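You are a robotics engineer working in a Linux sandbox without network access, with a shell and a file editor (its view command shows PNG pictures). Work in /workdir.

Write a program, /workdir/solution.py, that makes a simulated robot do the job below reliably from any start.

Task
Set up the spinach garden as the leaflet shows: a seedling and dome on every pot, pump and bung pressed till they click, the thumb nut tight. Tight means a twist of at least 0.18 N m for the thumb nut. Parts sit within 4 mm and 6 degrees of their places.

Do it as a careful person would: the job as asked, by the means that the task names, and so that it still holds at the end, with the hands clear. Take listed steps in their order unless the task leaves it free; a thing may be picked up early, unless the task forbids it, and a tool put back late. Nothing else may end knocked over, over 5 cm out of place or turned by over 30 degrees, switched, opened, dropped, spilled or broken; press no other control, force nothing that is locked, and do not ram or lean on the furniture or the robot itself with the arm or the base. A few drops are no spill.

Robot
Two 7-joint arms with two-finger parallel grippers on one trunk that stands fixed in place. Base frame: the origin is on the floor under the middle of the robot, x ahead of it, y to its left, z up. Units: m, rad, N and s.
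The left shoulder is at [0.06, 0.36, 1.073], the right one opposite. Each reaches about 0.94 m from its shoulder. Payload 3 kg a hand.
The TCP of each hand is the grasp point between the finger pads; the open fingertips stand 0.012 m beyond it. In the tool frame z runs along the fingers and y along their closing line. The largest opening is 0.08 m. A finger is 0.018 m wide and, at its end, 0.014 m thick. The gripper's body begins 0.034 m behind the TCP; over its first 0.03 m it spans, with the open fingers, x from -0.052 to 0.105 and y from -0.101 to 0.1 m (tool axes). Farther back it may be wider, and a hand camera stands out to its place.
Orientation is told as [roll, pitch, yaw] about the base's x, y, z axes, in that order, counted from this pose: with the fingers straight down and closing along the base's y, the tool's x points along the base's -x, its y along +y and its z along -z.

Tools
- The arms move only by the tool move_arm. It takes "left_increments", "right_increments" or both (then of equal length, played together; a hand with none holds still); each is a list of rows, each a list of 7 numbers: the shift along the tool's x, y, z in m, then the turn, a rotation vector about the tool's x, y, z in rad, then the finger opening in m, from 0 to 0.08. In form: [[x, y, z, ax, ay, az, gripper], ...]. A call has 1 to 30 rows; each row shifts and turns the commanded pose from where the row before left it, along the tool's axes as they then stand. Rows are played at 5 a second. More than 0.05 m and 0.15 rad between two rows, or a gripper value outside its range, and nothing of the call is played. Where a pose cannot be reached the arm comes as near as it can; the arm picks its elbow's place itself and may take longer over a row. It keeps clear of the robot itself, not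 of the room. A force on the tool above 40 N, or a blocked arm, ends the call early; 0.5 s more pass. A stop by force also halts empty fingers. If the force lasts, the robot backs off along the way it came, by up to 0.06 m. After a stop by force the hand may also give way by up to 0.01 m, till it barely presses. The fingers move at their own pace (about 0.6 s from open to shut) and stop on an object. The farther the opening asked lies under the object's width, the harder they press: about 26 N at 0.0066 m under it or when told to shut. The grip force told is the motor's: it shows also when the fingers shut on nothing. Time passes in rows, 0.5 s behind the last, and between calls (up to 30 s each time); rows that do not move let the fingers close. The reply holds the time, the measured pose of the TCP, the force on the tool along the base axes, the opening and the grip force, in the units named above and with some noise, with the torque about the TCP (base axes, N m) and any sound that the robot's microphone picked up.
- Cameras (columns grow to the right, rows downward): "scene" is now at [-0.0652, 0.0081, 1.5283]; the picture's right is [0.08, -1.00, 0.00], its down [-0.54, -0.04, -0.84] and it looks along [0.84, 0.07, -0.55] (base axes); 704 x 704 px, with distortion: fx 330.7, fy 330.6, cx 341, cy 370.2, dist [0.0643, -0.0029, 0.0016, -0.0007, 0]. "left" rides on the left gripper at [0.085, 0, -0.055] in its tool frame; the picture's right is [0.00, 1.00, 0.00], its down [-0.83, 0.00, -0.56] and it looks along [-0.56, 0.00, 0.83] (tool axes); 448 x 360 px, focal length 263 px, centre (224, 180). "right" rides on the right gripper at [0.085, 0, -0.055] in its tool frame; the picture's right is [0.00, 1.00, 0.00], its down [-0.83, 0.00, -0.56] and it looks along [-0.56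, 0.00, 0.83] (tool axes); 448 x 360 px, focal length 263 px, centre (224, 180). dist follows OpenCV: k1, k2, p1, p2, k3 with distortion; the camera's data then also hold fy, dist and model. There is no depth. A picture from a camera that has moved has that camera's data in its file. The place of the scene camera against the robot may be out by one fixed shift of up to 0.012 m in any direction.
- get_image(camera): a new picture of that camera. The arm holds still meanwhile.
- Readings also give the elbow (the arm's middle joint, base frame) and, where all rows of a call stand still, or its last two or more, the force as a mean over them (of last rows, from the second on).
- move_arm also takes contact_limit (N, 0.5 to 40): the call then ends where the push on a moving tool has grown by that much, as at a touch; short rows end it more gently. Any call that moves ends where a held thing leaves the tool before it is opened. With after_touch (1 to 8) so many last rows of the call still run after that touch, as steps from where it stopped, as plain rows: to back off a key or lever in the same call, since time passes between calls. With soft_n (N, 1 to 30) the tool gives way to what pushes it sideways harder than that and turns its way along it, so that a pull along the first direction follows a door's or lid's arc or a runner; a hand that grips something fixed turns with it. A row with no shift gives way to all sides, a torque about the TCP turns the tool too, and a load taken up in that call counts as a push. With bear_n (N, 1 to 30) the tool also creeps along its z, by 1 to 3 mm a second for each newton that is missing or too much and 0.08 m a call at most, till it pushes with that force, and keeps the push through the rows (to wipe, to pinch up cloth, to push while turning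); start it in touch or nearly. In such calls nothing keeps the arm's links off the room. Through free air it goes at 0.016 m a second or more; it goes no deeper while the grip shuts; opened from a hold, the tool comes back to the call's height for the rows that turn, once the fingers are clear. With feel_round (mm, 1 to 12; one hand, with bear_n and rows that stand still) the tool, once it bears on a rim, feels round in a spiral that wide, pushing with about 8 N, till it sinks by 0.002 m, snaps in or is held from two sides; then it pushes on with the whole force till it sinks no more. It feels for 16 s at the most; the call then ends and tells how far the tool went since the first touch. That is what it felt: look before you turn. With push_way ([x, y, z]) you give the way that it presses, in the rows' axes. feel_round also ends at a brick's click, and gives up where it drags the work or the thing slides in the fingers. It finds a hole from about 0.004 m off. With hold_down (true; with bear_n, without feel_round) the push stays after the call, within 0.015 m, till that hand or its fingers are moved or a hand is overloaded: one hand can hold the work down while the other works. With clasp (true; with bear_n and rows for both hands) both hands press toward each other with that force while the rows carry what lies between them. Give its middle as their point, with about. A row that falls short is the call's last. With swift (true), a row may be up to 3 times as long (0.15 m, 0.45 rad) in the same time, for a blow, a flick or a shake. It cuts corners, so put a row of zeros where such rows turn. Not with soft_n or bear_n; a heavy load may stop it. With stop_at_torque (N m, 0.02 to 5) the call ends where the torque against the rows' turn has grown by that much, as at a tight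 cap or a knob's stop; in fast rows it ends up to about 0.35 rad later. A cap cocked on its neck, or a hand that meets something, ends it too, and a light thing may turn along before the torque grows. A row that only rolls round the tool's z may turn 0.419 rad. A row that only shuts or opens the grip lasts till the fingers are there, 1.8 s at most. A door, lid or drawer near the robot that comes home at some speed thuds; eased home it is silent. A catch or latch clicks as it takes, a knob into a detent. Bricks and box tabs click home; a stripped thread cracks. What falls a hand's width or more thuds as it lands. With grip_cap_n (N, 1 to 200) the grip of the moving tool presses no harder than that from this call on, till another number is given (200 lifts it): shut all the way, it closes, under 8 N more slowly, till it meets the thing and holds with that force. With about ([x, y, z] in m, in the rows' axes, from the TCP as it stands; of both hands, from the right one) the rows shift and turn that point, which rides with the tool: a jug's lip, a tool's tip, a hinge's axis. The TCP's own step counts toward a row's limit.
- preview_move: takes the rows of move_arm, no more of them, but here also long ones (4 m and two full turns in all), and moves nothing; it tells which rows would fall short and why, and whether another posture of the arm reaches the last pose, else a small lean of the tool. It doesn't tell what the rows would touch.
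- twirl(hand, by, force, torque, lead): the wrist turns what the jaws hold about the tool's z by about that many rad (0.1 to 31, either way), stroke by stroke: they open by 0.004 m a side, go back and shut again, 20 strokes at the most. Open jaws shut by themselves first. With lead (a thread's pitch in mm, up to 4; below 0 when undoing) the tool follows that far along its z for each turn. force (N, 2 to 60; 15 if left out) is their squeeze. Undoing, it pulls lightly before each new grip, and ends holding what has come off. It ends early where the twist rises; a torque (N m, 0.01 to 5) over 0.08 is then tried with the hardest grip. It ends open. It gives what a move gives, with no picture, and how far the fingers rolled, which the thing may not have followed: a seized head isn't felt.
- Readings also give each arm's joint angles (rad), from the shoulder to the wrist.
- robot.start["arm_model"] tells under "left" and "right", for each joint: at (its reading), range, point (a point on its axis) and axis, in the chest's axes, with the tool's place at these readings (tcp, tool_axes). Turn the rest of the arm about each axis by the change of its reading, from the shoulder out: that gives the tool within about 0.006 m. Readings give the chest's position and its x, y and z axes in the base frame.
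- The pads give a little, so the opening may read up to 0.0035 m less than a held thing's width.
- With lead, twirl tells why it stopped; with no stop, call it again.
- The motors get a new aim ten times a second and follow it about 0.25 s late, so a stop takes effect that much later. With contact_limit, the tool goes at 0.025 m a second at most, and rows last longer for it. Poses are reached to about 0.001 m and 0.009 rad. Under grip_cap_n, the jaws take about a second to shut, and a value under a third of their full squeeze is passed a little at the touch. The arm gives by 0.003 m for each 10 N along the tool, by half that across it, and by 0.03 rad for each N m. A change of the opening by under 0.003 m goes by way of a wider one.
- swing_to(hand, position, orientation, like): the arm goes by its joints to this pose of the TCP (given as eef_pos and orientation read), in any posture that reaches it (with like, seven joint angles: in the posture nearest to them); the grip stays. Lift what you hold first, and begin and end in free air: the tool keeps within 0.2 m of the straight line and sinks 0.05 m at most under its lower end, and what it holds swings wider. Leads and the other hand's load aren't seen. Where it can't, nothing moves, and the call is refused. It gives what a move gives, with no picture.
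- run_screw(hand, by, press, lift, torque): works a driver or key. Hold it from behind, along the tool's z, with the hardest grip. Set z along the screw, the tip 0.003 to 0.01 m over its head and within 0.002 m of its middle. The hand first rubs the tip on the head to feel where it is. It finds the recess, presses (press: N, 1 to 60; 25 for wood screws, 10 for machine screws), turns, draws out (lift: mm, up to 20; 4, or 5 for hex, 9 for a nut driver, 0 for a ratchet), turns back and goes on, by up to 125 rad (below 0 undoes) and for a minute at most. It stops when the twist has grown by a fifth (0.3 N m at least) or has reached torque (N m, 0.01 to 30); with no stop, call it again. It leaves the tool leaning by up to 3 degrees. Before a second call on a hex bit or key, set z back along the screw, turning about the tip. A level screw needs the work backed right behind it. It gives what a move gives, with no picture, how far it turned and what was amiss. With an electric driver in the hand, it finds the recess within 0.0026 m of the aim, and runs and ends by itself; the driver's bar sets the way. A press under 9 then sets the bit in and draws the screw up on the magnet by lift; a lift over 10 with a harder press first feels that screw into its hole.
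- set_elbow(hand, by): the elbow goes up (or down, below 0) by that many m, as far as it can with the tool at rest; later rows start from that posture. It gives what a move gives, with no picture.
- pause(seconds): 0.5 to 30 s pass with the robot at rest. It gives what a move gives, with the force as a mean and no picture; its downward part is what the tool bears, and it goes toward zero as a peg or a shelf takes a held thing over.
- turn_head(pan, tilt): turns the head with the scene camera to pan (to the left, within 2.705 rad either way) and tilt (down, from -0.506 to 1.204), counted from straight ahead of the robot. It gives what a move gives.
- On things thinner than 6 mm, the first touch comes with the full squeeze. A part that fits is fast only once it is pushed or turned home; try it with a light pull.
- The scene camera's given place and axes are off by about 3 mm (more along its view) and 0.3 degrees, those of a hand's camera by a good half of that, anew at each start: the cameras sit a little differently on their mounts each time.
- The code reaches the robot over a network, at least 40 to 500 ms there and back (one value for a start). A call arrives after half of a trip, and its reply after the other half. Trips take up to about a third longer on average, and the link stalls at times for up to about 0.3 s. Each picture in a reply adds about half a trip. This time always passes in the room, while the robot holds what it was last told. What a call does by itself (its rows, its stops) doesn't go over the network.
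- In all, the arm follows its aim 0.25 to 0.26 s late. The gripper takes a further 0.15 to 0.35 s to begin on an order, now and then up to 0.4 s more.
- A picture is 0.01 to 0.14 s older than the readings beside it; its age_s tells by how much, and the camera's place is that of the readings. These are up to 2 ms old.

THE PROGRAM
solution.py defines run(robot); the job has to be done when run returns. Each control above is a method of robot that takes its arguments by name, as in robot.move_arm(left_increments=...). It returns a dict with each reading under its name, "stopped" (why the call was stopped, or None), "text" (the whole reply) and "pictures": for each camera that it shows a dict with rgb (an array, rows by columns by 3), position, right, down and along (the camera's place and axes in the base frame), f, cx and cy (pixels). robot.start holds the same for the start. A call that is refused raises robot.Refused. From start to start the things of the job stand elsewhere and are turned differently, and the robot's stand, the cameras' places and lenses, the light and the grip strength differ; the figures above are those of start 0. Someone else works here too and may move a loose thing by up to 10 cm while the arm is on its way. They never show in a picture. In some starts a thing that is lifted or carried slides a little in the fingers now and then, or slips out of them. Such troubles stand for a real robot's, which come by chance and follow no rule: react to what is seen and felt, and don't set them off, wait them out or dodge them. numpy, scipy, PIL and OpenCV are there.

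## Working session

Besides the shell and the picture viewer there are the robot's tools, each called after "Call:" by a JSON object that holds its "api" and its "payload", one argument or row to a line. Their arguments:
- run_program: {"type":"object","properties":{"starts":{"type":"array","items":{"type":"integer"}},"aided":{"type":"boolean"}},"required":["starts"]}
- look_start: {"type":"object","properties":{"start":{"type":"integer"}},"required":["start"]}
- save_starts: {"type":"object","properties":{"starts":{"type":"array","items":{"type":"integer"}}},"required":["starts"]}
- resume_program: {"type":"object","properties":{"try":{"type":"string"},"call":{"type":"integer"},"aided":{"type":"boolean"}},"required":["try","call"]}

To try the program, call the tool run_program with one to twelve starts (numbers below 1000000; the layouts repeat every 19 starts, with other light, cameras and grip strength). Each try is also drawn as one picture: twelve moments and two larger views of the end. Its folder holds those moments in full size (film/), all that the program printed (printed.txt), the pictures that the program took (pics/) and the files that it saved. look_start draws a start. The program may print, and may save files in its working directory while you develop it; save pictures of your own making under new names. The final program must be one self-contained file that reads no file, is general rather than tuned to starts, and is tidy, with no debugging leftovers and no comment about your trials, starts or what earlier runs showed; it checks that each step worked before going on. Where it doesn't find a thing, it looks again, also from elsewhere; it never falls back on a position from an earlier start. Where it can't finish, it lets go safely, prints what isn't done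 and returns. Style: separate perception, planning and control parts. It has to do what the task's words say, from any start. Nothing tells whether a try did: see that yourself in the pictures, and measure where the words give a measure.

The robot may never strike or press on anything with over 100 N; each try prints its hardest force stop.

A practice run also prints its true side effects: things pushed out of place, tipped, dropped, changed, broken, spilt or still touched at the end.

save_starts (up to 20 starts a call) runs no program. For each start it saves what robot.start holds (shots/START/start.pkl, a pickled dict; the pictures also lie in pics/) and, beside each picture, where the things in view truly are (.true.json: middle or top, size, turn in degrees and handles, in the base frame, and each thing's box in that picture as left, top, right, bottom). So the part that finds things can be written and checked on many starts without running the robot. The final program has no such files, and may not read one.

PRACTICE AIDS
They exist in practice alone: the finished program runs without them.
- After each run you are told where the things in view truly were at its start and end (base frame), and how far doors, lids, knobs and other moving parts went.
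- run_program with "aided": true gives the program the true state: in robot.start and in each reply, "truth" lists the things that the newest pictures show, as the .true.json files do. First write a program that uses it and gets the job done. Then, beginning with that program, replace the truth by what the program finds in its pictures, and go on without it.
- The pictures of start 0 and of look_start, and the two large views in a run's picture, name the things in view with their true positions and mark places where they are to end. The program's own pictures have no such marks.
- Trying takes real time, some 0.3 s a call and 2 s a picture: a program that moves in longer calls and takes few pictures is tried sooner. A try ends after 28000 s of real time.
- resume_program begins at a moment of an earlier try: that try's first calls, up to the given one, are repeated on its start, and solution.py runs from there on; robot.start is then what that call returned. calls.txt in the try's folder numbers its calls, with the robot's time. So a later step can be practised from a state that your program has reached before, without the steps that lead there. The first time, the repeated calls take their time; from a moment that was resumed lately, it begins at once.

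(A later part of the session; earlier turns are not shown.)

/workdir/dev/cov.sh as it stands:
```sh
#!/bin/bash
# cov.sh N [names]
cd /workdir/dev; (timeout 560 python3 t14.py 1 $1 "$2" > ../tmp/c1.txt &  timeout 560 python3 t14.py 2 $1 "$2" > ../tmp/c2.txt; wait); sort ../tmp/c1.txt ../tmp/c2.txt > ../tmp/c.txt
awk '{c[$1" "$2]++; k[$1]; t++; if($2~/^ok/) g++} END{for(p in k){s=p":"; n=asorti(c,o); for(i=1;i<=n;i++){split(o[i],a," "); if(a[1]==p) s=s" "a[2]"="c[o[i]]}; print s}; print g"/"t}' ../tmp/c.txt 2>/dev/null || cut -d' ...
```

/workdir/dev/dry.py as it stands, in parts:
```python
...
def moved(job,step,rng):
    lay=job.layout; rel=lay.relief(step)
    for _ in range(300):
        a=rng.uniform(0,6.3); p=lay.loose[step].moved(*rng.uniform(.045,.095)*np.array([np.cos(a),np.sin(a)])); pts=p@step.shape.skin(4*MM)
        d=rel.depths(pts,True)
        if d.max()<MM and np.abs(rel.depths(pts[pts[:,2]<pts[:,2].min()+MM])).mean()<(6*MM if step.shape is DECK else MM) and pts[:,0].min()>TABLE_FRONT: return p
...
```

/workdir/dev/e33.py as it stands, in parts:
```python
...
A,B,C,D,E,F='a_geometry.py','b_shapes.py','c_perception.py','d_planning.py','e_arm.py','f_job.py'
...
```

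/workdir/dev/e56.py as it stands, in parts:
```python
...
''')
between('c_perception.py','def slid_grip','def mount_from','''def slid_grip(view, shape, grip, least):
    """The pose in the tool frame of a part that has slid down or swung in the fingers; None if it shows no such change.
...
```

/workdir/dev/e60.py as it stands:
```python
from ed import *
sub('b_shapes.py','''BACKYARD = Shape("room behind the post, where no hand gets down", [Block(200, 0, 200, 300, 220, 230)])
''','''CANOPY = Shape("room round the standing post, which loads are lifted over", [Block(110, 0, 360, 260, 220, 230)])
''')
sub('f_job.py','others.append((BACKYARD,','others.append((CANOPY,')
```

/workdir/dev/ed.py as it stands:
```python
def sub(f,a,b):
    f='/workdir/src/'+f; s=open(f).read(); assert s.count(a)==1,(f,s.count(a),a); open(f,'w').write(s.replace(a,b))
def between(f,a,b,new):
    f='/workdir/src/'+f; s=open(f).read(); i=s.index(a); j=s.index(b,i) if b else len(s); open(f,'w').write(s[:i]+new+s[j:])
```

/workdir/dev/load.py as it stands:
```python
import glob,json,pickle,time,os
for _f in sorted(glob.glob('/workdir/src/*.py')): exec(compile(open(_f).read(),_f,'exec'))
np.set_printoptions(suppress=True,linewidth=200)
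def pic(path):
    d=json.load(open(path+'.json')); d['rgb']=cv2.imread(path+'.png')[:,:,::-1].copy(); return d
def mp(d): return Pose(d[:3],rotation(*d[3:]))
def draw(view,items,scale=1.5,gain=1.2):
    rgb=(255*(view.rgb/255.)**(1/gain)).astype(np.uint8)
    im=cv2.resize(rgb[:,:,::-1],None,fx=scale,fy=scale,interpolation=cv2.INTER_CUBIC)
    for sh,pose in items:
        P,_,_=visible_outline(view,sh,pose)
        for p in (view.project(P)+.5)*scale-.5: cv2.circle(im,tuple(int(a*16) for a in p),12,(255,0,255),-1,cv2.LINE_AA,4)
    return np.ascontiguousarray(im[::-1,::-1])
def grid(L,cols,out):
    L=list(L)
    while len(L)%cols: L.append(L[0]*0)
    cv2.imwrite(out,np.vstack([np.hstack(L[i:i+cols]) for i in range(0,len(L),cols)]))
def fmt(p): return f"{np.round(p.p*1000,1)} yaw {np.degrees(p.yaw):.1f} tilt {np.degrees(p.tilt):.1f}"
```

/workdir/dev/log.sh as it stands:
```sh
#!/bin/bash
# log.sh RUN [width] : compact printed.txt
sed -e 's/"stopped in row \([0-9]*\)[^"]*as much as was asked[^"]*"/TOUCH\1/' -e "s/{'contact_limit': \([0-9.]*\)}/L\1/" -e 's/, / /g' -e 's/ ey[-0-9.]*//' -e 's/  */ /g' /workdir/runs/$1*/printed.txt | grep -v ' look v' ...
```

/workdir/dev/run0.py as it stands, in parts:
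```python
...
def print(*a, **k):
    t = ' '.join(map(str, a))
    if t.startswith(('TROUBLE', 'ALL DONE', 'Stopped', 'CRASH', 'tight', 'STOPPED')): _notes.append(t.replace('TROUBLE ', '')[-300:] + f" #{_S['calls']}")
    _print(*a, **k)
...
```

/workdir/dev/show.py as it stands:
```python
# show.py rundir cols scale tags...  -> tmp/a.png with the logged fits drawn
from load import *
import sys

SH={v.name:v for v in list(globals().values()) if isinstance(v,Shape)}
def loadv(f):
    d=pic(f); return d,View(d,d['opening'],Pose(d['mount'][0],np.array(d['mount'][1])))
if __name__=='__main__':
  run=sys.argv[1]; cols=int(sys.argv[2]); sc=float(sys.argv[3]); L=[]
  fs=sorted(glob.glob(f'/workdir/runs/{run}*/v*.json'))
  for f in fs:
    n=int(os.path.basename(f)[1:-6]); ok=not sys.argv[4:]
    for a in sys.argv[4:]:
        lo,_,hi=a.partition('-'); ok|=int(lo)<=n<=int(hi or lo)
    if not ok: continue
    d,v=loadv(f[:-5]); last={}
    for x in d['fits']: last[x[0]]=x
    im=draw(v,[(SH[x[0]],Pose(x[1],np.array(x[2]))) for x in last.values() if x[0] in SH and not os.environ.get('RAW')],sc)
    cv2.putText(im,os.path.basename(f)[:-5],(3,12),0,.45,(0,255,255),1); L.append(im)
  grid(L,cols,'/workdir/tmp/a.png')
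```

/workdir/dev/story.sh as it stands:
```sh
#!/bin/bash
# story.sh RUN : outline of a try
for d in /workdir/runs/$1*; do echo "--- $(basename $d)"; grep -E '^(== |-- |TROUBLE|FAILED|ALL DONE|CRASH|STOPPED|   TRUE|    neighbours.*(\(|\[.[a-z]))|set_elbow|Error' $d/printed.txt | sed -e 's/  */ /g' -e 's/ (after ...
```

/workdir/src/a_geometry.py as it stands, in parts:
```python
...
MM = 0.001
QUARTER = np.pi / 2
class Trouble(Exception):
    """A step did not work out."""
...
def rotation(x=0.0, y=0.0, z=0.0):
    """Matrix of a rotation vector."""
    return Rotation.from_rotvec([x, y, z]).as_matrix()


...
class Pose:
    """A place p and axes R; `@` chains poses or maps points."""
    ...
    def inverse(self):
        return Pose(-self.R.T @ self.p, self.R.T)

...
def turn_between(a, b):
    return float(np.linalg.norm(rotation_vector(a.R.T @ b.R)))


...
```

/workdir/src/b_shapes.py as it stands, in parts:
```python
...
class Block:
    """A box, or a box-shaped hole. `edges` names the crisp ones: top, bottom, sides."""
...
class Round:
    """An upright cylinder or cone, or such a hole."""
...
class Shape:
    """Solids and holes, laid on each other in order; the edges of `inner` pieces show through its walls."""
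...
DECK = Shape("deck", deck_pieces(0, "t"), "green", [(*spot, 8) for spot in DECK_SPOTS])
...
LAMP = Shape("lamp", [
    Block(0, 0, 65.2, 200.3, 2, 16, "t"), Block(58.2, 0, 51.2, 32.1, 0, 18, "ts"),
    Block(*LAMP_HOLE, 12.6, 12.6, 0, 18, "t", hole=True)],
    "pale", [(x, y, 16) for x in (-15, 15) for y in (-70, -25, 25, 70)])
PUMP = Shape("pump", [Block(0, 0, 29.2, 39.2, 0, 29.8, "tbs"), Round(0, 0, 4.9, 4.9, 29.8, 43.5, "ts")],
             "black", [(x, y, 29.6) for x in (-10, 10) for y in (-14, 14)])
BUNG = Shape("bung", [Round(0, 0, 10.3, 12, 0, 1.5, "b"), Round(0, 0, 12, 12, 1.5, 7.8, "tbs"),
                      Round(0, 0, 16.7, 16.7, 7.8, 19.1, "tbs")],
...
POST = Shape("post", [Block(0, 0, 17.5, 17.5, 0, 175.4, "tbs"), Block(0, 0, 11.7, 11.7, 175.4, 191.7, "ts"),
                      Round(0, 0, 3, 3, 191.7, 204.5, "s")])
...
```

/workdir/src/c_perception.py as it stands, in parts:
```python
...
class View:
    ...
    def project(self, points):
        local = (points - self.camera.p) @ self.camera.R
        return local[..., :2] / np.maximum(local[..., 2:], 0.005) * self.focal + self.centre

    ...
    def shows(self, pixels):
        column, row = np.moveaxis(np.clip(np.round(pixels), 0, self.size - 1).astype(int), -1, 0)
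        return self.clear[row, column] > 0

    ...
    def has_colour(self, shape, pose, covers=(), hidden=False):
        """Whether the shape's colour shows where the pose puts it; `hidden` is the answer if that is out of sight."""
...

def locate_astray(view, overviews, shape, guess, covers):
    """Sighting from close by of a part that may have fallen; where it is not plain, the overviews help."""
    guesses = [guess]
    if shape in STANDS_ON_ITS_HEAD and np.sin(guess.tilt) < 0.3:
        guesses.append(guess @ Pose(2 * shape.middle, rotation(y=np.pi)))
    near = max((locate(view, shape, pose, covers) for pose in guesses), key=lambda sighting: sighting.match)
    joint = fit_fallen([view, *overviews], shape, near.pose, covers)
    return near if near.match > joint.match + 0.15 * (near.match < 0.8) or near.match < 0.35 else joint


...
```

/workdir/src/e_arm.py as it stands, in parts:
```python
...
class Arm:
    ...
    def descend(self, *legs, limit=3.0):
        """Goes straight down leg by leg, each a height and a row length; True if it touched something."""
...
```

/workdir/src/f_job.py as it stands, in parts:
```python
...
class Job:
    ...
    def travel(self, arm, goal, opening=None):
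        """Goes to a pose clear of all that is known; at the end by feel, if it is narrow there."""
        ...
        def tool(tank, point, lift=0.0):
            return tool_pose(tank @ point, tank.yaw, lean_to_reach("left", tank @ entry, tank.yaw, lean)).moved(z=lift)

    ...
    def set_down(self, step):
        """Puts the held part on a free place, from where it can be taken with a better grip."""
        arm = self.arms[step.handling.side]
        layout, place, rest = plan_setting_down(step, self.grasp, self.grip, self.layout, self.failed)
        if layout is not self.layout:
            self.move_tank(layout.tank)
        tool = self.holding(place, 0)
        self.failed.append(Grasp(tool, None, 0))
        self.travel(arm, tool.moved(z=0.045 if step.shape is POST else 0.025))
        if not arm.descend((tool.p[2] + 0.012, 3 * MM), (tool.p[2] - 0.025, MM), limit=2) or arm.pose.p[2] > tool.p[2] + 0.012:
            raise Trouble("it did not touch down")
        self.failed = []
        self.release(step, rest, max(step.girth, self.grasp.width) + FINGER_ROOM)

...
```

Call:
{"api": "run_program", "payload": {
  "starts": [1,6,9,14],
  "aided": true
}}

```text
start 1: the program ran to its end; ended at 315 s after 123 calls; force stops 0; side effects: none; picture: runs/045_start1/film.png
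truly, at the start (base frame, m): garden tank middle [0.828, 0.06, 0.778], turned -83.0 degrees; planting deck middle [0.673, 0.374, 0.77], turned -96.0 degrees; net pot middle [0.6, -0.19, 0.77], turned -84.0 degrees; spinach seedling middle [0.667, -0.182, 0.781], turned -84.0 degrees; seedling dome middle [0.734, -0.175, 0.773], turned -84.0 degrees; net pot middle [0.608, -0.257, 0.77], turned -84.0 degrees; spinach seedling middle [0.674, -0.25, 0.781], turned -84.0 degrees; seedling dome middle [0.742, -0.242, 0.773], turned -84.0 degrees; net pot middle [0.615, -0.325, 0.77], turned -84.0 degrees; spinach seedling middle [0.682, -0.317, 0.781], turned -84.0 degrees; seedling dome middle [0.749, -0.31, 0.773], turned -84.0 degrees; net pot middle [0.623, -0.393, 0.77], turned -84.0 degrees; spinach seedling middle [0.69, -0.385, 0.781], turned -84.0 degrees; seedling dome middle [0.757, -0.377, 0.773], turned -84.0 degrees; level stick middle [0.802, -0.167, 0.781], turned -84.0 degrees; lamp post middle [0.88, -0.261, 0.85], turned -84.0 degrees
truly, at the end (base frame, m): garden tank middle [0.843, 0.002, 0.778], turned -90.0 degrees; planting deck middle [0.673, 0.374, 0.77], turned -96.0 degrees; net pot middle [0.601, -0.19, 0.77], turned -84.0 degrees; spinach seedling middle [0.667, -0.183, 0.781], turned -84.0 degrees; seedling dome middle [0.735, -0.175, 0.773], turned -84.0 degrees; net pot middle [0.608, -0.257, 0.77], turned -84.0 degrees; spinach seedling middle [0.675, -0.25, 0.781], turned -84.0 degrees; seedling dome middle [0.742, -0.243, 0.773], turned -84.0 degrees; net pot middle [0.616, -0.325, 0.77], turned -84.0 degrees; spinach seedling middle [0.682, -0.318, 0.781], turned -84.0 degrees; seedling dome middle [0.75, -0.31, 0.773],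 turned -84.0 degrees; net pot middle [0.623, -0.393, 0.77], turned -84.0 degrees; spinach seedling middle [0.69, -0.385, 0.781], turned -84.0 degrees; seedling dome middle [0.757, -0.378, 0.773], turned -84.0 degrees; level stick middle [0.803, -0.168, 0.781], turned -84.0 degrees; lamp post middle [0.88, -0.262, 0.85], turned -84.0 degrees
===================================================================================================================================================================================================================================================================================================================================================================================================================================================================================================================================================================================================================================================================================================================================================================================================================================================================================================================================================================================================================================================================================================================================================================================================================================================================================================================================================================================================================================================================================================================================================================================================================================================================================================================================================================================================================================================================================================================================================================================================================================================================================================================================
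pump DROPPED at 0.81 #20; pump the fingers met something beside it #55; pump the fingers met something beside it #61; pump the fingers met something beside it #66; pump the fingers met something beside it #72; pump the fingers met something beside it #79; pump the fingers met something beside it #85; pump the fingers met something beside it #97; pump it could not be found for sure #116; Stopped at the pump: it could not be found for sure. #122

start 6: the program ran to its end; ended at 923 s after 411 calls; force stops 0; side effects: none; picture: runs/045_start6/film.png
truly, at the start (base frame, m): garden tank middle [0.85, 0.014, 0.778], turned -86.0 degrees; planting deck middle [0.686, 0.343, 0.77], turned -99.0 degrees; net pot middle [0.62, -0.173, 0.77], turned -90.0 degrees; spinach seedling middle [0.687, -0.173, 0.781], turned -90.0 degrees; seedling dome middle [0.755, -0.173, 0.773], turned -90.0 degrees; net pot middle [0.62, -0.241, 0.77], turned -90.0 degrees; spinach seedling middle [0.687, -0.241, 0.781], turned -90.0 degrees; seedling dome middle [0.755, -0.241, 0.773], turned -90.0 degrees; net pot middle [0.62, -0.309, 0.77], turned -90.0 degrees; spinach seedling middle [0.687, -0.309, 0.781], turned -90.0 degrees; seedling dome middle [0.755, -0.309, 0.773], turned -90.0 degrees; net pot middle [0.62, -0.377, 0.77], turned -90.0 degrees; spinach seedling middle [0.687, -0.377, 0.781], turned -90.0 degrees; seedling dome middle [0.755, -0.377, 0.773], turned -90.0 degrees; level stick middle [0.823, -0.173, 0.781], turned -90.0 degrees; lamp post middle [0.89, -0.275, 0.85], turned -90.0 degrees
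truly, at the end (base frame, m): garden tank middle [0.632, 0.013, 0.778], turned -92.0 degrees; planting deck middle [0.616, 0.015, 0.82], turned -92.0 degrees; net pot middle [0.64, 0.097, 0.804], turned -80.0 degrees; spinach seedling middle [0.739, -0.054, 0.752], turned -175.0 degrees; seedling dome middle [0.755, -0.173, 0.773], turned -90.0 degrees; net pot middle [0.637, 0.042, 0.804], turned -110.0 degrees; spinach seedling middle [0.687, -0.241, 0.781], turned -90.0 degrees; seedling dome middle [0.724, -0.241, 0.773], turned -95.0 degrees; net pot middle [0.635, -0.014, 0.804], turned -92.0 degrees; spinach seedling middle [0.687, -0.309, 0.781], turned -90.0 degrees; seedling dome middle [0.755, -0.309, 0.773], turned -90.0 degrees; net pot middle [0.634, -0.07, 0.804], turned -120.0 degrees; spinach seedling middle [0.687, -0.377, 0.781], turned -90.0 degrees; seedling dome middle [0.755, -0.377, 0.773], turned -90.0 degrees; level stick middle [0.581, 0.092, 0.797], turned 167.0 degrees; lamp post middle [0.89, -0.275, 0.85], turned -90.0 degrees
=========================================================================================================================================================================================================================================================================================================================================================================================================================================================================================================================================================================================================================================================================================================================================================================================================================================================================================================================================================================================================================================================================================================================================================================================================================================================================================================================================================================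==========================================================================================================================================================================================================================================================================================================================================================================================================================================================
pump DROPPED at 0.35 #22; deck DROPPED at 0.97 #106; level stick DROPPED at 0.46 #137; pot 4 DROPPED at 0.48 #280; pot 4 it slipped out of the fingers #294; seedling 1 DROPPED at 0.82 #328; seedling 1 the fingers met something beside it #352; seedling 1 the fingers met something beside it #357; seedling 1 the fingers met something beside it #363; seedling 1 the fingers met something beside it #375; seedling 1 the fingers met something beside it #381; seedling 1 the fingers met something beside it #388; seedling 1 the fingers met something beside it #393; seedling 1 the fingers met something beside it #399; seedling 1 the fingers met something beside it #404; Stopped at the seedling 1: the fingers met something beside it. #410

start 9: the program ran to its end; ended at 208 s after 106 calls; force stops 0; side effects: none; picture: runs/045_start9/film.png
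truly, at the start (base frame, m): garden tank middle [0.875, 0.02, 0.778], turned -89.0 degrees; planting deck middle [0.683, 0.341, 0.77], turned -100.0 degrees; net pot middle [0.618, -0.163, 0.77], turned -93.0 degrees; spinach seedling middle [0.685, -0.166, 0.781], turned -93.0 degrees; seedling dome middle [0.753, -0.169, 0.773], turned -93.0 degrees; net pot middle [0.614, -0.23, 0.77], turned -93.0 degrees; spinach seedling middle [0.681, -0.234, 0.781], turned -93.0 degrees; seedling dome middle [0.749, -0.237, 0.773], turned -93.0 degrees; net pot middle [0.611, -0.298, 0.77], turned -93.0 degrees; spinach seedling middle [0.678, -0.302, 0.781], turned -93.0 degrees; seedling dome middle [0.746, -0.305, 0.773], turned -93.0 degrees; net pot middle [0.608, -0.366, 0.77], turned -93.0 degrees; spinach seedling middle [0.675, -0.37, 0.781], turned -93.0 degrees; seedling dome middle [0.743, -0.373, 0.773], turned -93.0 degrees; level stick middle [0.82, -0.172, 0.781], turned -93.0 degrees; lamp post middle [0.882, -0.277, 0.85], turned -93.0 degrees
truly, at the end (base frame, m): garden tank middle [0.66, 0.012, 0.778], turned -93.0 degrees; planting deck middle [0.685, 0.356, 0.77], turned -100.0 degrees; net pot middle [0.618, -0.163, 0.77], turned -93.0 degrees; spinach seedling middle [0.685, -0.166, 0.781], turned -93.0 degrees; seedling dome middle [0.753, -0.169, 0.773], turned -93.0 degrees; net pot middle [0.614, -0.23, 0.77], turned -93.0 degrees; spinach seedling middle [0.681, -0.234, 0.781], turned -93.0 degrees; seedling dome middle [0.749, -0.237, 0.773], turned -93.0 degrees; net pot middle [0.611, -0.298, 0.77], turned -93.0 degrees; spinach seedling middle [0.678, -0.302, 0.781], turned -93.0 degrees; seedling dome middle [0.746, -0.305,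 0.773], turned -93.0 degrees; net pot middle [0.608, -0.366, 0.77], turned -93.0 degrees; spinach seedling middle [0.675, -0.37, 0.781], turned -93.0 degrees; seedling dome middle [0.743, -0.373, 0.773], turned -93.0 degrees; level stick middle [0.82, -0.172, 0.781], turned -93.0 degrees; lamp post middle [0.882, -0.277, 0.85], turned -93.0 degrees
thumb nut
======================================================================================================================================================================================================================================================================================================================================================================================================================================================================================================================================================================================================================================================================================================================================================================================================================================================================================================================================================================================================================================================================================================================================================================================================================================================================================================================================================================================================================================================================================================================================================================================================================================================================================================================================================================================================================================================================================================================================================================================================================================================================================================================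==============================================================
pump DROPPED at 0.71 #22; deck DROPPED at 0.67 #54; deck it did not touch down #72; deck it did not touch down #75; deck it did not touch down #78; deck it did not touch down #81; deck it did not touch down #84; deck it did not touch down #87; deck it did not touch down #90; deck it did not touch down #93; deck it did not touch down #96; Stopped at the deck: it did not touch down. #105

start 14: the program ran to its end; ended at 1430 s after 582 calls; force stops 0; side effects: none; picture: runs/045_start14/film.png
truly, at the start (base frame, m): garden tank middle [0.837, 0.051, 0.778], turned -89.0 degrees; planting deck middle [0.692, 0.356, 0.77], turned -91.0 degrees; net pot middle [0.603, -0.205, 0.77], turned -81.0 degrees; spinach seedling middle [0.669, -0.194, 0.781], turned -81.0 degrees; seedling dome middle [0.736, -0.183, 0.773], turned -81.0 degrees; net pot middle [0.614, -0.272, 0.77], turned -81.0 degrees; spinach seedling middle [0.68, -0.261, 0.781], turned -81.0 degrees; seedling dome middle [0.747, -0.25, 0.773], turned -81.0 degrees; net pot middle [0.625, -0.339, 0.77], turned -81.0 degrees; spinach seedling middle [0.691, -0.328, 0.781], turned -81.0 degrees; seedling dome middle [0.758, -0.317, 0.773], turned -81.0 degrees; net pot middle [0.636, -0.406, 0.77], turned -81.0 degrees; spinach seedling middle [0.702, -0.395, 0.781], turned -81.0 degrees; seedling dome middle [0.769, -0.384, 0.773], turned -81.0 degrees; level stick middle [0.803, -0.172, 0.781], turned -81.0 degrees; lamp post middle [0.886, -0.262, 0.85], turned -81.0 degrees
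truly, at the end (base frame, m): garden tank middle [0.666, -0.015, 0.778], turned -88.0 degrees; planting deck middle [0.651, -0.015, 0.82], turned -88.0 degrees; net pot middle [0.668, 0.07, 0.804], turned -55.0 degrees; spinach seedling middle [0.668, 0.07, 0.819], turned -89.0 degrees; seedling dome middle [0.668, 0.07, 0.842], turned -146.0 degrees; net pot middle [0.67, 0.014, 0.804], turned -89.0 degrees; spinach seedling middle [0.671, 0.014, 0.819], turned -89.0 degrees; seedling dome middle [0.67, 0.014, 0.842], turned -89.0 degrees; net pot middle [0.671, -0.041, 0.804], turned -89.0 degrees; spinach seedling middle [0.672, -0.04, 0.819], turned -89.0 degrees; seedling dome middle [0.671, -0.041, 0.842], turned -89.0 degrees; net pot middle [0.674, -0.098, 0.804], turned -111.0 degrees; spinach seedling middle [0.675, -0.098, 0.819], turned -89.0 degrees; seedling dome middle [0.673, -0.098, 0.842], turned -89.0 degrees; level stick middle [0.609, 0.059, 0.797], turned -133.0 degrees; lamp post middle [0.737, -0.012, 0.868], turned -88.0 degrees
 18  p[678.1, -285.2, 1028.9] o[0.005, 0.0, 1.569] F[0.28, -0.02, -0.34] M[0.01, 0.01, -0.01] w80.2/0.0 ey-0.31 q[0.1, 1.1, -1.5] 
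ALL DONE
The garden is set up.
====================================================================================================================================================================================================================================================================================================================================================================================================================================================================================================================================================================================================================================================================================================================================================================================================================================================================================================================================================================================================================================================================================================================================================================================================================================================================================================================================================================================================================================================================================================================================================================================================================================================================================================================================================================================================================================================================================================================================================================================================================================================================================================================================================================================
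pump DROPPED at 0.89 #20; deck DROPPED at 0.84 #51; level stick DROPPED at 0.54 #82; pot 4 DROPPED at 0.75 #248; seedling 1 DROPPED at 0.25 #280; dome 1 DROPPED at 0.51 #358; lamp DROPPED at 0.45 #466; tight 0.0 0.22 #569; ALL DONE #582
```

```bash
cd /workdir; bash dev/log.sh 045_start9 190 | awk '/^== deck/{p=1} p' | grep -v 'fit tank' | sed -n '6,52p' | cut -c1-175
```

```text
 #49 t102.7 l 7 L3.0 p[647.2 347.7 777.8] o[-0.003 -0.001 -1.74] F[0.3 0.3 -0.2] M[-0.01 0.02 0.02] w25.9/0.0 q[-0.1 0.5 -1.7] 
 #50 t104.0 l 1 {'grip_cap_n': 200} p[647.2 347.7 777.8] o[-0.003 -0.001 -1.74] F[-0.02 0.17 0.06] M[0.17 0.04 0.03] w11.9/44.3 q[-0.1 0.5 -1.7] 
 fit deck: [684.7 341.1 756.4] y-9.6 t0.0 d[0.1 0.1 0.6] m0.94 v0.54
 #52 t105.4 l 2 p[646.1 347.4 792.6] o[0.0 0.0 -1.74] F[-0.3 0.6 -1.7] M[-0.01 0.02 0.02] w11.9/44.2 q[-0.1 0.5 -1.7] 
 rest 0.98 141
 #54 t109.3 l 13 p[623.5 134.7 851.4] o[0.001 0.0 -1.62] F[0.18 -0.41 -0.09] M[0.04 0.02 0.02] w25.8/0.2 q[-0.1 0.7 -1.2] 
TROUBLE deck DROPPED at 0.67
 #55 t110.4 l 2 p[621.4 135.5 901.7] o[0.002 -0.002 -1.622] F[-0.7 0.8 1.1] M[-0.01 0.02 0.04] w25.8/0.0 q[-0.1 0.7 -1.2] 
-- hover #55 [-1.74 0. 0. ] z 22 w 11.4 part [683.3 341.1 756. ] y-9.9 t0.0 [False 0 0]
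 #56 t114.2 l 12 p[645.3 348.8 834.2] o[0.005 -0.002 -1.745] F[0.18 0.25 -0.37] M[-0.01 0.02 -0.02] w79.8/0.0 q[-0.0 0.6 -1.7] 
 TRUE planting deck [0.669 0.196 0.808] -93.0 20
 fit deck: [683.5 341.7 756. ] y-10.1 t0.0 d[0.1 0.5 0. ] m0.11 v0.76
 search deck 0.007 nothing
-- hunt #57
 #58 t120.2 l 23 p[536.6 175.6 1000.9] o[0.002 0.0 -0.003] F[-0.22 -0.04 -0.1] M[-0.03 0.01 -0.03] w79.8/0.2 q[0.0 0.9 0.4] 
 TRUE planting deck [0.669 0.196 0.808] -93.0 20
 neighbours [] lost []
 search r180 4.5s deck: [665.4 132.3 816. ] y13.8 t0.0 d[ 12. -42.4 56. ] m0.33 v0.95
 #60 t129.6 l 18 p[652.9 56.7 1002.2] o[-0.002 -0.004 1.567] F[0.26 0.18 0.2] M[0.0 0.01 0.03] w79.8/0.1 q[-0.1 1.1 2.1] 
 TRUE planting deck [0.669 0.196 0.808] -93.0 20
 neighbours [] lost []
 search r180 4.6s deck: [666.6 207.1 808. ] y-2.9 t0.0 d[13.2 32.4 48. ] m0.26 v1.00
 search r180 2.5s deck: [668.2 192.5 793.6] y-2.9 t18.9 d[14.8 17.8 33.6] m0.95 v1.00
 fallen2 deck: [668.2 191.4 794.7] y-2.9 t19.5 d[-0. -1.2 1.1] m0.99 v1.00
 fallen2 deck: [668.2 191.4 794.7] y-2.9 t19.5 d[-0. -1.2 1.1] m0.99 v1.00
 fallen2 deck: [668.2 191.4 794.7] y-2.9 t19.5 d[-0. -1.2 1.1] m0.99 v1.00
 fallen2 deck: [668.8 191.7 793.6] y-2.5 t18.9 d[ 0.6 -0.9 0. ] m0.87 v1.00
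-- hover #61 [-1.62 -0.34 -0. ] z 22 w 11.4 part [668.2 191.4 794.7] y-2.9 t19.5 [False 0 0]
 #62 t145.0 l 30 p[629.4 199.5 935.2] o[0.003 -0.342 -1.623] F[-0.6 -0.1 1.3] M[-0.02 -0.01 0.02] w79.8/0.0 q[0.3 0.7 -1.6] 
 #63 t146.4 l 4 p[632.1 201.7 869.2] o[0.002 -0.342 -1.623] F[0.52 -0.31 -0.5] M[0.0 0.04 0.03] w79.8/0.1 q[0.3 0.6 -1.7] 
 TRUE planting deck [0.669 0.196 0.808] -93.0 20
 fit deck: [669.1 190.2 794.7] y-2.8 t19.5 d[ 0.9 -1.1 0. ] m0.85 v0.64
 fallen3 deck: [668.5 191.2 794.7] y-3.0 t19.5 d[-0.6 1. 0. ] m0.84 v1.00
 #65 t148.2 l 1 p[632.2 200.3 850.2] o[0.002 -0.344 -1.621] F[-0.5 0.2 0.5] M[-0.04 -0.01 0.06] w25.3/0.0 q[0.3 0.6 -1.7] 
 #66 t150.6 l 9 L3.0 p[631.9 199.2 814.7] o[0.002 -0.344 -1.623] F[-0.2 -0.3 -0.3] M[0.01 0.0 0.02] w25.3/0.0 q[0.3 0.5 -1.7] 
 #67 t151.8 l 1 {'grip_cap_n': 200} p[631.9 199.5 814.5] o[0.002 -0.342 -1.621] F[-0.18 0.14 0.0] M[-0.03 0.12 0.03] w11.9/44.1 q[0.3 0.5 -1.7] 
 TRUE planting deck [0.67 0.196 0.808] -93.0 20
 fit deck: [669.9 191. 795.5] y-2.8 t19.6 d[0.1 1.1 0.6] m0.89 v0.52
 #69 t153.1 l 2 p[631.7 199.4 830.2] o[0.002 -0.342 -1.621] F[-0.2 0.2 -1.9] M[-0.01 0.06 0.02] w11.3/37.2 q[0.3 0.5 -1.7] 
 TRUE planting deck [0.67 0.204 0.805] -93.0 19
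 rest 0.12 138
 slid [ 0.3 0.9 -14.6] 0.042 0.18 0.04
-- set_down #70
 #71 t157.0 l 13 p[644.6 347.6 799.1] o[0.002 -0.002 -1.745] F[-0.01 0.41 -1.77] M[-0.01 0.08 0.0] w11.3/43.9 q[-0.2 0.5 -1.6] 
 #72 t158.9 l 30 L2 p[644.8 348.4 791.0] o[0.002 -0.002 -1.745] F[0.0 -1.7 0.1] M[0.05 -0.04 0.04] w11.3/44.1 q[-0.2 0.5 -1.6] [TOUCH7]
TROUBLE deck it did not touch down
 #73 t160.0 l 2 p[644.0 348.1 811.7] o[0.002 -0.002 -1.745] F[0.1 -1.3 -1.9] M[-0.04 0.03 -0.06] w11.3/43.6 q[-0.2 0.5 -1.6] 
```

```bash
cd /workdir; bash dev/story.sh 045_start1/ 140 2>/dev/null | head -5; for r in 045_start1 045_start6; do echo $r; grep -E '^(-- |TROUBLE|   TRUE|    fallen)' runs/$r/printed.txt | sed 's/  */ /g' | uniq | awk -v r=$r 'r=="045_start1"||/seedling 1 DROPPED/{p=1} p' | grep -v fallen | head -24 | cut -c1-130; done
```

```text
--- calls.txt
--- film
--- film.png
--- pics
--- printed.txt
045_start1
-- move_tank #0 [641.8 -1.9 740. ] y0.0 t0.0
-- hover #11 [ 0.11 -0. 0. ] z 44 w 9.8 part [ 825.2 -369.9 748. ] y6.5 t0.0 [False, 0, 0]
TROUBLE pump DROPPED at 0.81
-- hover #21 [ 0.12 -0. 0. ] z 44 w 9.8 part [ 824.8 -369.9 748. ] y6.7 t0.0 [False, 0, 0]
-- hunt #23
-- hover #27 [0.36 0. 0. ] z 25 w 29.7 part [756.9 -34.8 759.6] y110.8 t90.0 [False, 0, 0]
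-- set_down #35
-- move_tank #35 [831.8 -1.8 740. ] y0.0 t0.0
-- hover #50 [ 1.57 0.8 -0. ] z 25 w 29.7 part [631.8 -23.7 759.6] y-180.0 t90.0 [False, 0, 0]
TROUBLE pump the fingers met something beside it
-- hover #56 [1.58 0.3 0. ] z 25 w 29.7 part [632.4 -24. 759.6] y-179.3 t90.0 [False, 0, 0]
TROUBLE pump the fingers met something beside it
-- hover #62 [1.6 0. 0. ] z 25 w 29.7 part [632. -23.5 759.6] y-178.3 t90.0 [False, 0, 0]
TROUBLE pump the fingers met something beside it
-- hover #67 [-1.48 0.3 -0. ] z 25 w 29.7 part [637.4 -21.3 759.6] y-174.5 t90.0 [False, 0, 0]
TROUBLE pump the fingers met something beside it
-- hover #73 [ 1.68 -0.45 -0. ] z 25 w 29.7 part [638.5 -20.9 759.6] y-173.9 t90.0 [False, 0, 0]
TROUBLE pump the fingers met something beside it
-- hover #80 [-1.44 0.6 0. ] z 25 w 29.7 part [638.2 -21.5 759.6] y-172.7 t90.0 [False, 0, 0]
TROUBLE pump the fingers met something beside it
-- hover #86 [3.3 0. 0. ] z 22 w 44.0 part [638. -22.4 759.6] y-170.9 t90.0 [False, 0, 0]
-- hover #90 [1.77 0.3 0. ] z 15 w 29.7 part [638.1 -25.3 759.6] y-168.5 t90.0 [False, 0, 0]
-- hover #92 [ 1.77 0.8 -0. ] z 15 w 29.7 part [638.6 -25.3 759.6] y-168.3 t90.0 [False, 0, 0]
TROUBLE pump the fingers met something beside it
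045_start6
TROUBLE seedling 1 DROPPED at 0.82
-- hover #329 [ 1.57 -0. 0. ] z 56 w 24.0 part [ 687. -174.9 748. ] y0.1 t0.0 [False, 0, 0]
 TRUE spinach seedling [0.739, -0.054, 0.752] -175.0 88
-- hunt #331
 TRUE spinach seedling [0.739, -0.054, 0.752] -175.0 88
 TRUE spinach seedling [0.739, -0.054, 0.752] -175.0 88
-- move_tank #335 [615. 12.2 740. ] y-2.3 t0.0
 TRUE spinach seedling [0.739, -0.054, 0.752] -175.0 88
-- hover #347 [-1.15 0.6 0. ] z 46 w 21.8 part [737.9 -24.7 758.4] y-91.9 t89.5 [False, 44, 93]
 TRUE spinach seedling [0.739, -0.054, 0.752] -175.0 88
TROUBLE seedling 1 the fingers met something beside it
-- hover #353 [-1.16 0.8 -0. ] z 30 w 21.8 part [739.9 -19.8 758.4] y-92.2 t89.5 [False, 121, 166]
 TRUE spinach seedling [0.739, -0.054, 0.752] -175.0 88
TROUBLE seedling 1 the fingers met something beside it
-- hover #358 [-1.17 0.3 -0. ] z 46 w 21.8 part [740.6 -19.7 758.4] y-92.8 t89.5 [False, 137, 167]
 TRUE spinach seedling [0.739, -0.054, 0.752] -175.0 88
TROUBLE seedling 1 the fingers met something beside it
-- hover #364 [ 2.01 -0.25 0. ] z 46 w 21.8 part [738.3 -14. 758.4] y-90.6 t89.5 [False, 174, 234]
 TRUE spinach seedling [0.739, -0.054, 0.752] -175.0 88
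-- hunt #367
 TRUE spinach seedling [0.739, -0.054, 0.752] -175.0 88
 TRUE spinach seedling [0.739, -0.054, 0.752] -175.0 88
-- hover #371 [ 1.98 -0.25 0. ] z 46 w 21.8 part [739.8 -20.7 749.8] y-92.4 t90.0 [False, 248, 319]
 TRUE spinach seedling [0.739, -0.054, 0.752] -175.0 88
```

```bash
cd /workdir; sed -e 's/"stopped in row \([0-9]*\)[^"]*as much as was asked[^"]*"/TOUCH\1/' -e 's/, / /g' -e 's/ ey[-0-9.]*//' -e 's/  */ /g' runs/045_start1/printed.txt | grep -v ' look v' | awk '/hover #27/{p=1} /hover #62/{p=0} p' | grep -v ' l [0-9]\|fit tank' | cut -c1-150; cd dev; python3 show.py 045_start1 3 1 29 33 52 58 88 92
```

```text
-- hover #27 [0.36 0. 0. ] z 25 w 29.7 part [756.9 -34.8 759.6] y110.8 t90.0 [False 0 0]
 #28 t107.6 r 19 p[780.7 -25.2 845.2] o[0.0 -0.002 0.365] F[0.29 -0.07 -0.56] M[-0.07 0.0 -0.01] w44.2/0.1 q[0.1 1.2 0.0] 
 fit pump: [756.3 -36.2 759.6] y112.3 t90.0 d[-0.6 -1.4 0. ] m0.79 v1.00
 search r7 0.1s pump: [756.4 -36.3 759.6] y112.4 t90.0 d[-0.5 -1.4 0. ] m0.80 v1.00
 fallen3 pump: [756.5 -36.1 759.6] y112.3 t90.0 d[0.1 0.2 0. ] m0.81 v1.00
 #30 t109.9 r 1 p[779.5 -26.3 833.0] o[0.0 -0.001 0.387] F[-0.6 1.4 -0.8] M[-0.04 0.04 0.0] w37.0/0.1 q[0.1 1.1 0.0] 
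 #31 t113.3 r 13 {'contact_limit': 3.0} p[779.2 -26.2 783.8] o[0.0 -0.001 0.387] F[-0.5 -0.5 0.1] M[-0.05 0.0 0.0] w37.0/0.1 q[0.1 1.1 0.0] 
 #32 t114.8 r 1 {'grip_cap_n': 200} p[779.3 -26.1 784.0] o[0.0 -0.001 0.387] F[0.25 -0.08 0.04] M[-0.01 0.0 -0.04] w29.3/34.9 q[0.1 1.1 0.0] 
 fit pump: [756.3 -35.7 759.7] y113.5 t89.1 d[ 0.3 -0.1 0.5] m0.83 v0.47
 #34 t116.5 r 2 p[778.9 -25.9 798.4] o[0.0 -0.001 0.387] F[0.1 1.1 0.0] M[-0.02 -0.02 0.04] w29.3/34.5 q[0.1 1.1 0.0] 
 rest 0.94 18
-- set_down #35
-- move_tank #35 [831.8 -1.8 740. ] y0.0 t0.0
 #36 t122.8 r 22 p[671.3 -272.8 870.5] o[0.003 0.002 1.569] F[-0.34 -0.1 -0.88] M[0.03 -0.02 -0.03] w29.3/34.8 q[-0.1 0.7 -1.4] 
 search r7 0.2s tank: [644.8 9.1 740. ] y0.8 t0.0 d[-0.4 0. 0. ] m0.91 v0.44
 search r7 0.2s tank: [828.5 2.2 740. ] y0.4 t0.0 d[-3.2 4. 0. ] m0.91 v1.00
 #47 t151.2 r 15 p[633.3 -0.1 808.8] o[0.0 -0.001 1.574] F[-0.03 0.29 -0.4] M[0.0 -0.04 -0.01] w29.3/34.9 q[-0.1 0.7 -0.9] 
 #48 t155.9 r 30 {'contact_limit': 2} p[632.0 0.8 783.8] o[0.0 -0.001 1.574] F[0.5 0.7 -0.5] M[0.03 0.03 0.0] w29.3/34.7 q[-0.1 0.7 -0.9] [TOUCH19]
 #49 t157.3 r 1 {'grip_cap_n': 200} p[632.0 0.8 783.9] o[0.0 -0.001 1.574] F[-0.04 0.16 -0.21] M[0.0 -0.02 0.02] w53.5/0.0 q[-0.1 0.7 -0.9] 
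 #50 t158.9 r 4 p[630.6 -0.6 856.2] o[0.0 -0.001 1.574] F[0.6 0.3 -1.4] M[-0.01 0.02 0.01] w53.5/0.0 q[-0.1 0.8 -0.9] 
-- hover #50 [ 1.57 0.8 -0. ] z 25 w 29.7 part [631.8 -23.7 759.6] y-180.0 t90.0 [False 0 0]
 #51 t161.5 r 6 p[632.1 0.3 855.7] o[-0.003 0.567 1.566] F[-0.3 0.6 0.5] M[0.0 0.0 0.02] w43.5/0.2 q[-0.4 1.4 -0.7] 
 #52 t163.3 r 5 p[630.8 0.2 821.1] o[-0.005 0.799 1.567] F[-0.16 -0.18 -0.43] M[0.02 -0.01 0.01] w43.5/0.0 q[-0.5 1.6 -0.7] 
 fit pump: [632.4 -24. 759.6] y-179.3 t90.0 d[ 0.6 -0.3 -0. ] m0.74 v1.00
 search r7 0.1s pump: [632.4 -24. 759.6] y-179.3 t90.0 d[ 0.6 -0.3 -0. ] m0.74 v1.00
 #54 t164.8 r 1 p[631.1 0.5 809.5] o[-0.005 0.799 1.576] F[0.3 0.3 1.0] M[0.0 -0.02 -0.02] w43.5/0.1 q[-0.5 1.6 -0.7] 
 #55 t167.9 r 13 {'contact_limit': 3.0} p[633.2 1.3 774.5] o[-0.003 0.798 1.578] F[0.3 0.0 -0.2] M[-0.01 -0.01 0.0] w43.5/0.0 q[-0.5 1.6 -0.7] [TOUCH1
TROUBLE pump the fingers met something beside it
 #56 t169.5 r 4 p[633.1 1.8 899.2] o[-0.003 0.798 1.578] F[-0.2 0.0 -0.4] M[-0.04 -0.02 -0.02] w43.5/0.0 q[-0.5 1.7 -0.8] 
-- hover #56 [1.58 0.3 0. ] z 25 w 29.7 part [632.4 -24. 759.6] y-179.3 t90.0 [False 0 0]
 #57 t171.7 r 6 p[631.8 1.7 899.4] o[0.002 0.302 1.587] F[0.0 0.8 -0.6] M[-0.04 0.0 0.02] w43.5/0.0 q[-0.3 1.2 -0.8] 
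 #58 t173.3 r 4 p[632.6 2.5 821.1] o[0.0 0.3 1.585] F[0.42 -0.14 -0.54] M[0.01 -0.01 0.0] w43.5/0.0 q[-0.3 1.0 -0.8] 
 fit pump: [632. -23.8 759.6] y-178.7 t90.0 d[-0.4 0.2 -0. ] m0.79 v1.00
 search r7 0.1s pump: [632. -23.5 759.6] y-178.5 t90.0 d[-0.4 0.4 -0. ] m0.82 v1.00
 fallen1 pump: [632. -23.5 759.6] y-178.3 t90.0 d[ 0. -0. -0.] m0.83 v1.00
 #60 t174.9 r 1 p[630.1 2.9 809.8] o[0.0 0.3 1.602] F[0.3 -1.4 0.0] M[0.01 -0.02 0.01] w43.5/0.0 q[-0.3 1.0 -0.8] 
 #61 t177.9 r 13 {'contact_limit': 3.0} p[631.0 2.1 774.7] o[0.0 0.3 1.602] F[-0.1 -0.2 0.8] M[-0.03 0.0 -0.05] w43.5/0.1 q[-0.3 1.0 -0.8] [TOUCH11]
TROUBLE pump the fingers met something beside it
 #62 t179.5 r 4 p[630.4 1.4 898.7] o[0.0 0.299 1.602] F[-0.1 -0.7 -1.5] M[-0.04 0.01 0.0] w43.5/0.1 q[-0.3 1.1 -0.8] 
```

View /workdir/tmp/a.png

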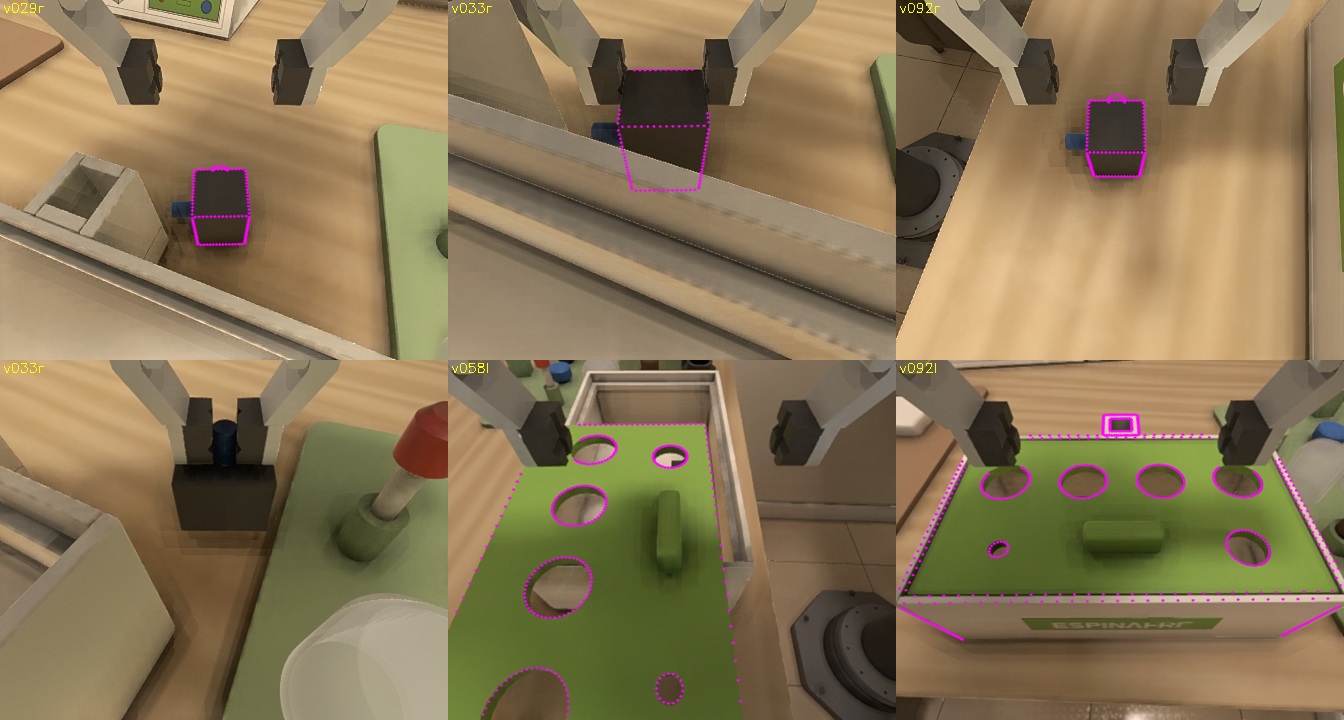

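```bash
cd /workdir/dev; cat > e61.py <<'E'
from ed import *
sub('b_shapes.py','''PUMP = Shape("pump", [Block(0, 0, 29.2, 39.2, 0, 29.8, "tbs"), Round(0, 0, 4.9, 4.9, 29.8, 43.5, "ts")],
             "black", [(x, y, 29.6) for x in (-10, 10) for y in (-14, 14)])
''','''PUMP_BODY = Shape("pump's body", [Block(0, 0, 29.2, 39.2, 0, 29.8, "tbs")])
NOZZLE = Shape("pump's nozzle", [Round(0, 0, 4.9, 4.9, 29.8, 43.5, "ts")], "blue", [(0, 0, z) for z in (35, 38, 41)])
PUMP = Shape("pump", PUMP_BODY.pieces + NOZZLE.pieces, "black", [(x, y, 29.6) for x in (-10, 10) for y in (-14, 14)])
''')
sub('c_perception.py','''def locate_astray(view, overviews, shape, guess, covers):
    """Sighting from close by of a part that may have fallen; where it is not plain, the overviews help."""
    guesses = [guess]
''','''def turn_to_nozzle(views, pose, covers):
    """The pump's body looks alike from four sides; of those poses, the one at which the nozzle shows."""
    def evidence(pump):
        return sum(view.has_colour(NOZZLE, pump, [*covers, (PUMP_BODY, pump)], hidden=0.4) for view in views)

    middle = Pose(PUMP_BODY.middle)
    poses = [pose @ middle @ Pose(R=rotation(y=turn * QUARTER)) @ middle.inverse() for turn in range(4)]
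    return max((pump for pump in poses if pump.tilt < 2.2), key=evidence)


def locate_astray(view, overviews, shape, guess, covers):
    """Sighting from close by of a part that may have fallen; where it is not plain, the overviews help."""
    guesses = [turn_to_nozzle([view, *overviews], guess, covers) if shape is PUMP else guess]
''')
sub('f_job.py','''        self.travel(arm, tool.moved(z=0.045 if step.shape is POST else 0.025))
        if not arm.descend((tool.p[2] + 0.012, 3 * MM), (tool.p[2] - 0.025, MM), limit=2) or arm.pose.p[2] > tool.p[2] + 0.012:
            raise Trouble("it did not touch down")
''','''        self.travel(arm, tool.moved(z=0.045 if step.shape in (POST, DECK, LAMP) else 0.025))
        touched = arm.descend((tool.p[2] + 0.012, 3 * MM), (tool.p[2] - 0.025, MM), limit=2)
        if not touched or arm.pose.p[2] > tool.p[2] + (0.03 if step.shape in (DECK, LAMP) else 0.012):
            raise Trouble("it did not touch down")
''')
E
python3 e61.py; sed -n 1,30p show.py; cat > t23.py <<'E'
from show import *
import glob
n=0
for d in sorted(glob.glob('/workdir/runs/04[0-5]*')+glob.glob('/workdir/runs/03[0-9]*')):
    for f in sorted(glob.glob(d+'/v0[0-9][0-9]r.json')):
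        m=json.load(open(f)); F=[x for x in m['fits'] if x[0]=='pump' and x[3]>.6]
        if not F: continue
        pose=Pose(F[-1][1],np.array(F[-1][2])); v=loadv(f[:-5]) 
        v=v[0] if isinstance(v,tuple) else v
        if v.tool.p[2]-pose.p[2]<.06: continue
        new=turn_to_nozzle([v],pose,[]); own=v.has_colour(NOZZLE,pose,[(PUMP_BODY,pose)],hidden='h'); n+=1
        if turn_between(new,pose)>.1 or own is not True: print(d[-11:],f[-10:-5],round(pose.tilt,1),own,round(turn_between(new,pose),1),end=' | ')
print(n)
E
python3 t23.py 2>&1 | cut -c1-3000
```

```text
# show.py rundir cols scale tags...  -> tmp/a.png with the logged fits drawn
from load import *
import sys

SH={v.name:v for v in list(globals().values()) if isinstance(v,Shape)}
def loadv(f):
    d=pic(f); return d,View(d,d['opening'],Pose(d['mount'][0],np.array(d['mount'][1])))
if __name__=='__main__':
  run=sys.argv[1]; cols=int(sys.argv[2]); sc=float(sys.argv[3]); L=[]
  fs=sorted(glob.glob(f'/workdir/runs/{run}*/v*.json'))
  for f in fs:
    n=int(os.path.basename(f)[1:-6]); ok=not sys.argv[4:]
    for a in sys.argv[4:]:
        lo,_,hi=a.partition('-'); ok|=int(lo)<=n<=int(hi or lo)
    if not ok: continue
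    d,v=loadv(f[:-5]); last={}
    for x in d['fits']: last[x[0]]=x
    im=draw(v,[(SH[x[0]],Pose(x[1],np.array(x[2]))) for x in last.values() if x[0] in SH and not os.environ.get('RAW')],sc)
    cv2.putText(im,os.path.basename(f)[:-5],(3,12),0,.45,(0,255,255),1); L.append(im)
  grid(L,cols,'/workdir/tmp/a.png')
Traceback (most recent call last):
  File "/workdir/dev/t23.py", line 10, in <module>
    if v.tool.p[2]-pose.p[2]<.06: continue
       ^^^^^^
AttributeError: 'dict' object has no attribute 'tool'
```

```bash
cd /workdir/dev; sed -i 's/v=v\[0\] if/v=v[1] if/' t23.py; python3 t23.py 2>&1 | cut -c1-2500; cd ..; bash dev/cov.sh 130 "seedling,dome";  LOW=1 bash dev/cov.sh 130 "seedling,dome"
```

```text
33_start111 v021r 1.5 False 0.0 | 33_start111 v023r 1.0 False 0.0 | 33_start111 v027r 2.0 False 0.0 | 33_start111 v029r 1.6 h 0.0 | 33_start111 v033r 1.7 h 0.0 | 33_start111 v035r 2.0 h 0.0 | 33_start111 v037r 2.0 h 0.0 | 33_start111 v041r 2.0 h 0.0 | 33_start111 v043r 1.6 h 0.0 | 33_start111 v055r 1.7 h 0.0 | 33_start111 v057r 2.0 h 0.0 | 33_start111 v061r 1.0 False 3.1 | 33_start111 v063r 0.4 False 0.0 | 33_start111 v074r 1.6 h 0.0 | 33_start111 v076r 1.6 False 0.0 | 33_start111 v078r 1.6 False 0.0 | 33_start111 v080r 2.0 False 0.0 | 33_start111 v082r 2.0 False 0.0 | 33_start111 v084r 1.0 False 0.0 | 33_start111 v095r 1.5 False 0.0 | 33_start111 v099r 1.0 False 0.0 | /039_start1 v029r 1.6 False 0.0 | /039_start3 v029r 1.6 False 3.1 | /039_start4 v033r 0.2 False 0.0 | /039_start4 v037r 1.6 h 0.0 | /039_start9 v032r 1.9 h 0.0 | /039_start9 v042r 1.6 False 3.1 | /039_start9 v044r 1.6 False 0.0 | /041_start1 v031r 2.0 False 0.0 | /041_start1 v033r 2.0 h 0.0 | /041_start1 v037r 1.6 False 0.0 | /041_start1 v047r 1.6 False 3.1 | /041_start1 v055r 1.6 False 0.0 | /041_start1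 v071r 1.6 False 0.0 | /041_start1 v085r 1.6 False 0.0 | /041_start1 v091r 1.6 h 0.0 | /041_start3 v031r 2.2 h 3.1 | /041_start3 v034r 2.2 True 3.1 | /041_start4 v029r 1.6 False 3.1 | /041_start7 v029r 1.6 False 3.1 | /045_start1 v025r 1.6 False 0.0 | /045_start1 v027r 1.6 False 1.6 | /045_start1 v029r 1.6 h 1.6 | /045_start1 v053r 1.6 False 1.6 | /045_start1 v059r 1.6 False 1.6 | /045_start1 v064r 1.6 h 1.6 | /045_start1 v070r 1.6 False 1.6 | /045_start1 v077r 1.6 h 1.6 | /045_start1 v083r 1.6 False 1.6 | /045_start1 v090r 1.6 False 1.6 | /045_start1 v092r 1.6 h 1.6 | /045_start1 v095r 1.6 False 1.6 | /045_start9 v027r 0.0 False 1.6 | 176
seedling: ok0=26 ok1=3 ok2=86 parts=9 tank=8
dome: ok0=67 ok1=59 tank=2
241/260
seedling: inside=1 ok0=26 ok1=7 ok2=89 parts=4 tank=5
dome: ok0=54 ok1=69 tank=5
245/260
```

```bash
cd /workdir/dev; cat > t24.py <<'E'
from show import *
L=[]
for d,t in (('039_start3',29),('039_start9',42),('041_start1',47),('041_start4',29),('041_start7',29),('045_start9',27),('039_start1',29),('041_start3',34),('039_start4',33),('045_start1',29),('041_start1',55),('039_start9',44)):
    m,v=loadv(f'/workdir/runs/{d}/v{t:03d}r'); F=[x for x in m['fits'] if x[0]=='pump' and x[3]>.6]
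    pose=Pose(F[-1][1],np.array(F[-1][2])); new=turn_to_nozzle([v],pose,[])
    im=draw(v,[(PUMP,new)],3); c=(v.project(pose@PUMP.middle)*3).astype(int); c=np.clip(c,130,np.array(im.shape[1::-1])-130)
    im=im[c[1]-130:c[1]+130,c[0]-130:c[0]+130].copy(); cv2.putText(im,f"{d} {t} {F[-1][4][:7]} {F[-1][3]:.2f}",(3,12),0,.45,(0,255,255),1); L.append(im)
grid(L,4,'/workdir/tmp/a.png')
E
python3 t24.py
```

```text
(no output)
```

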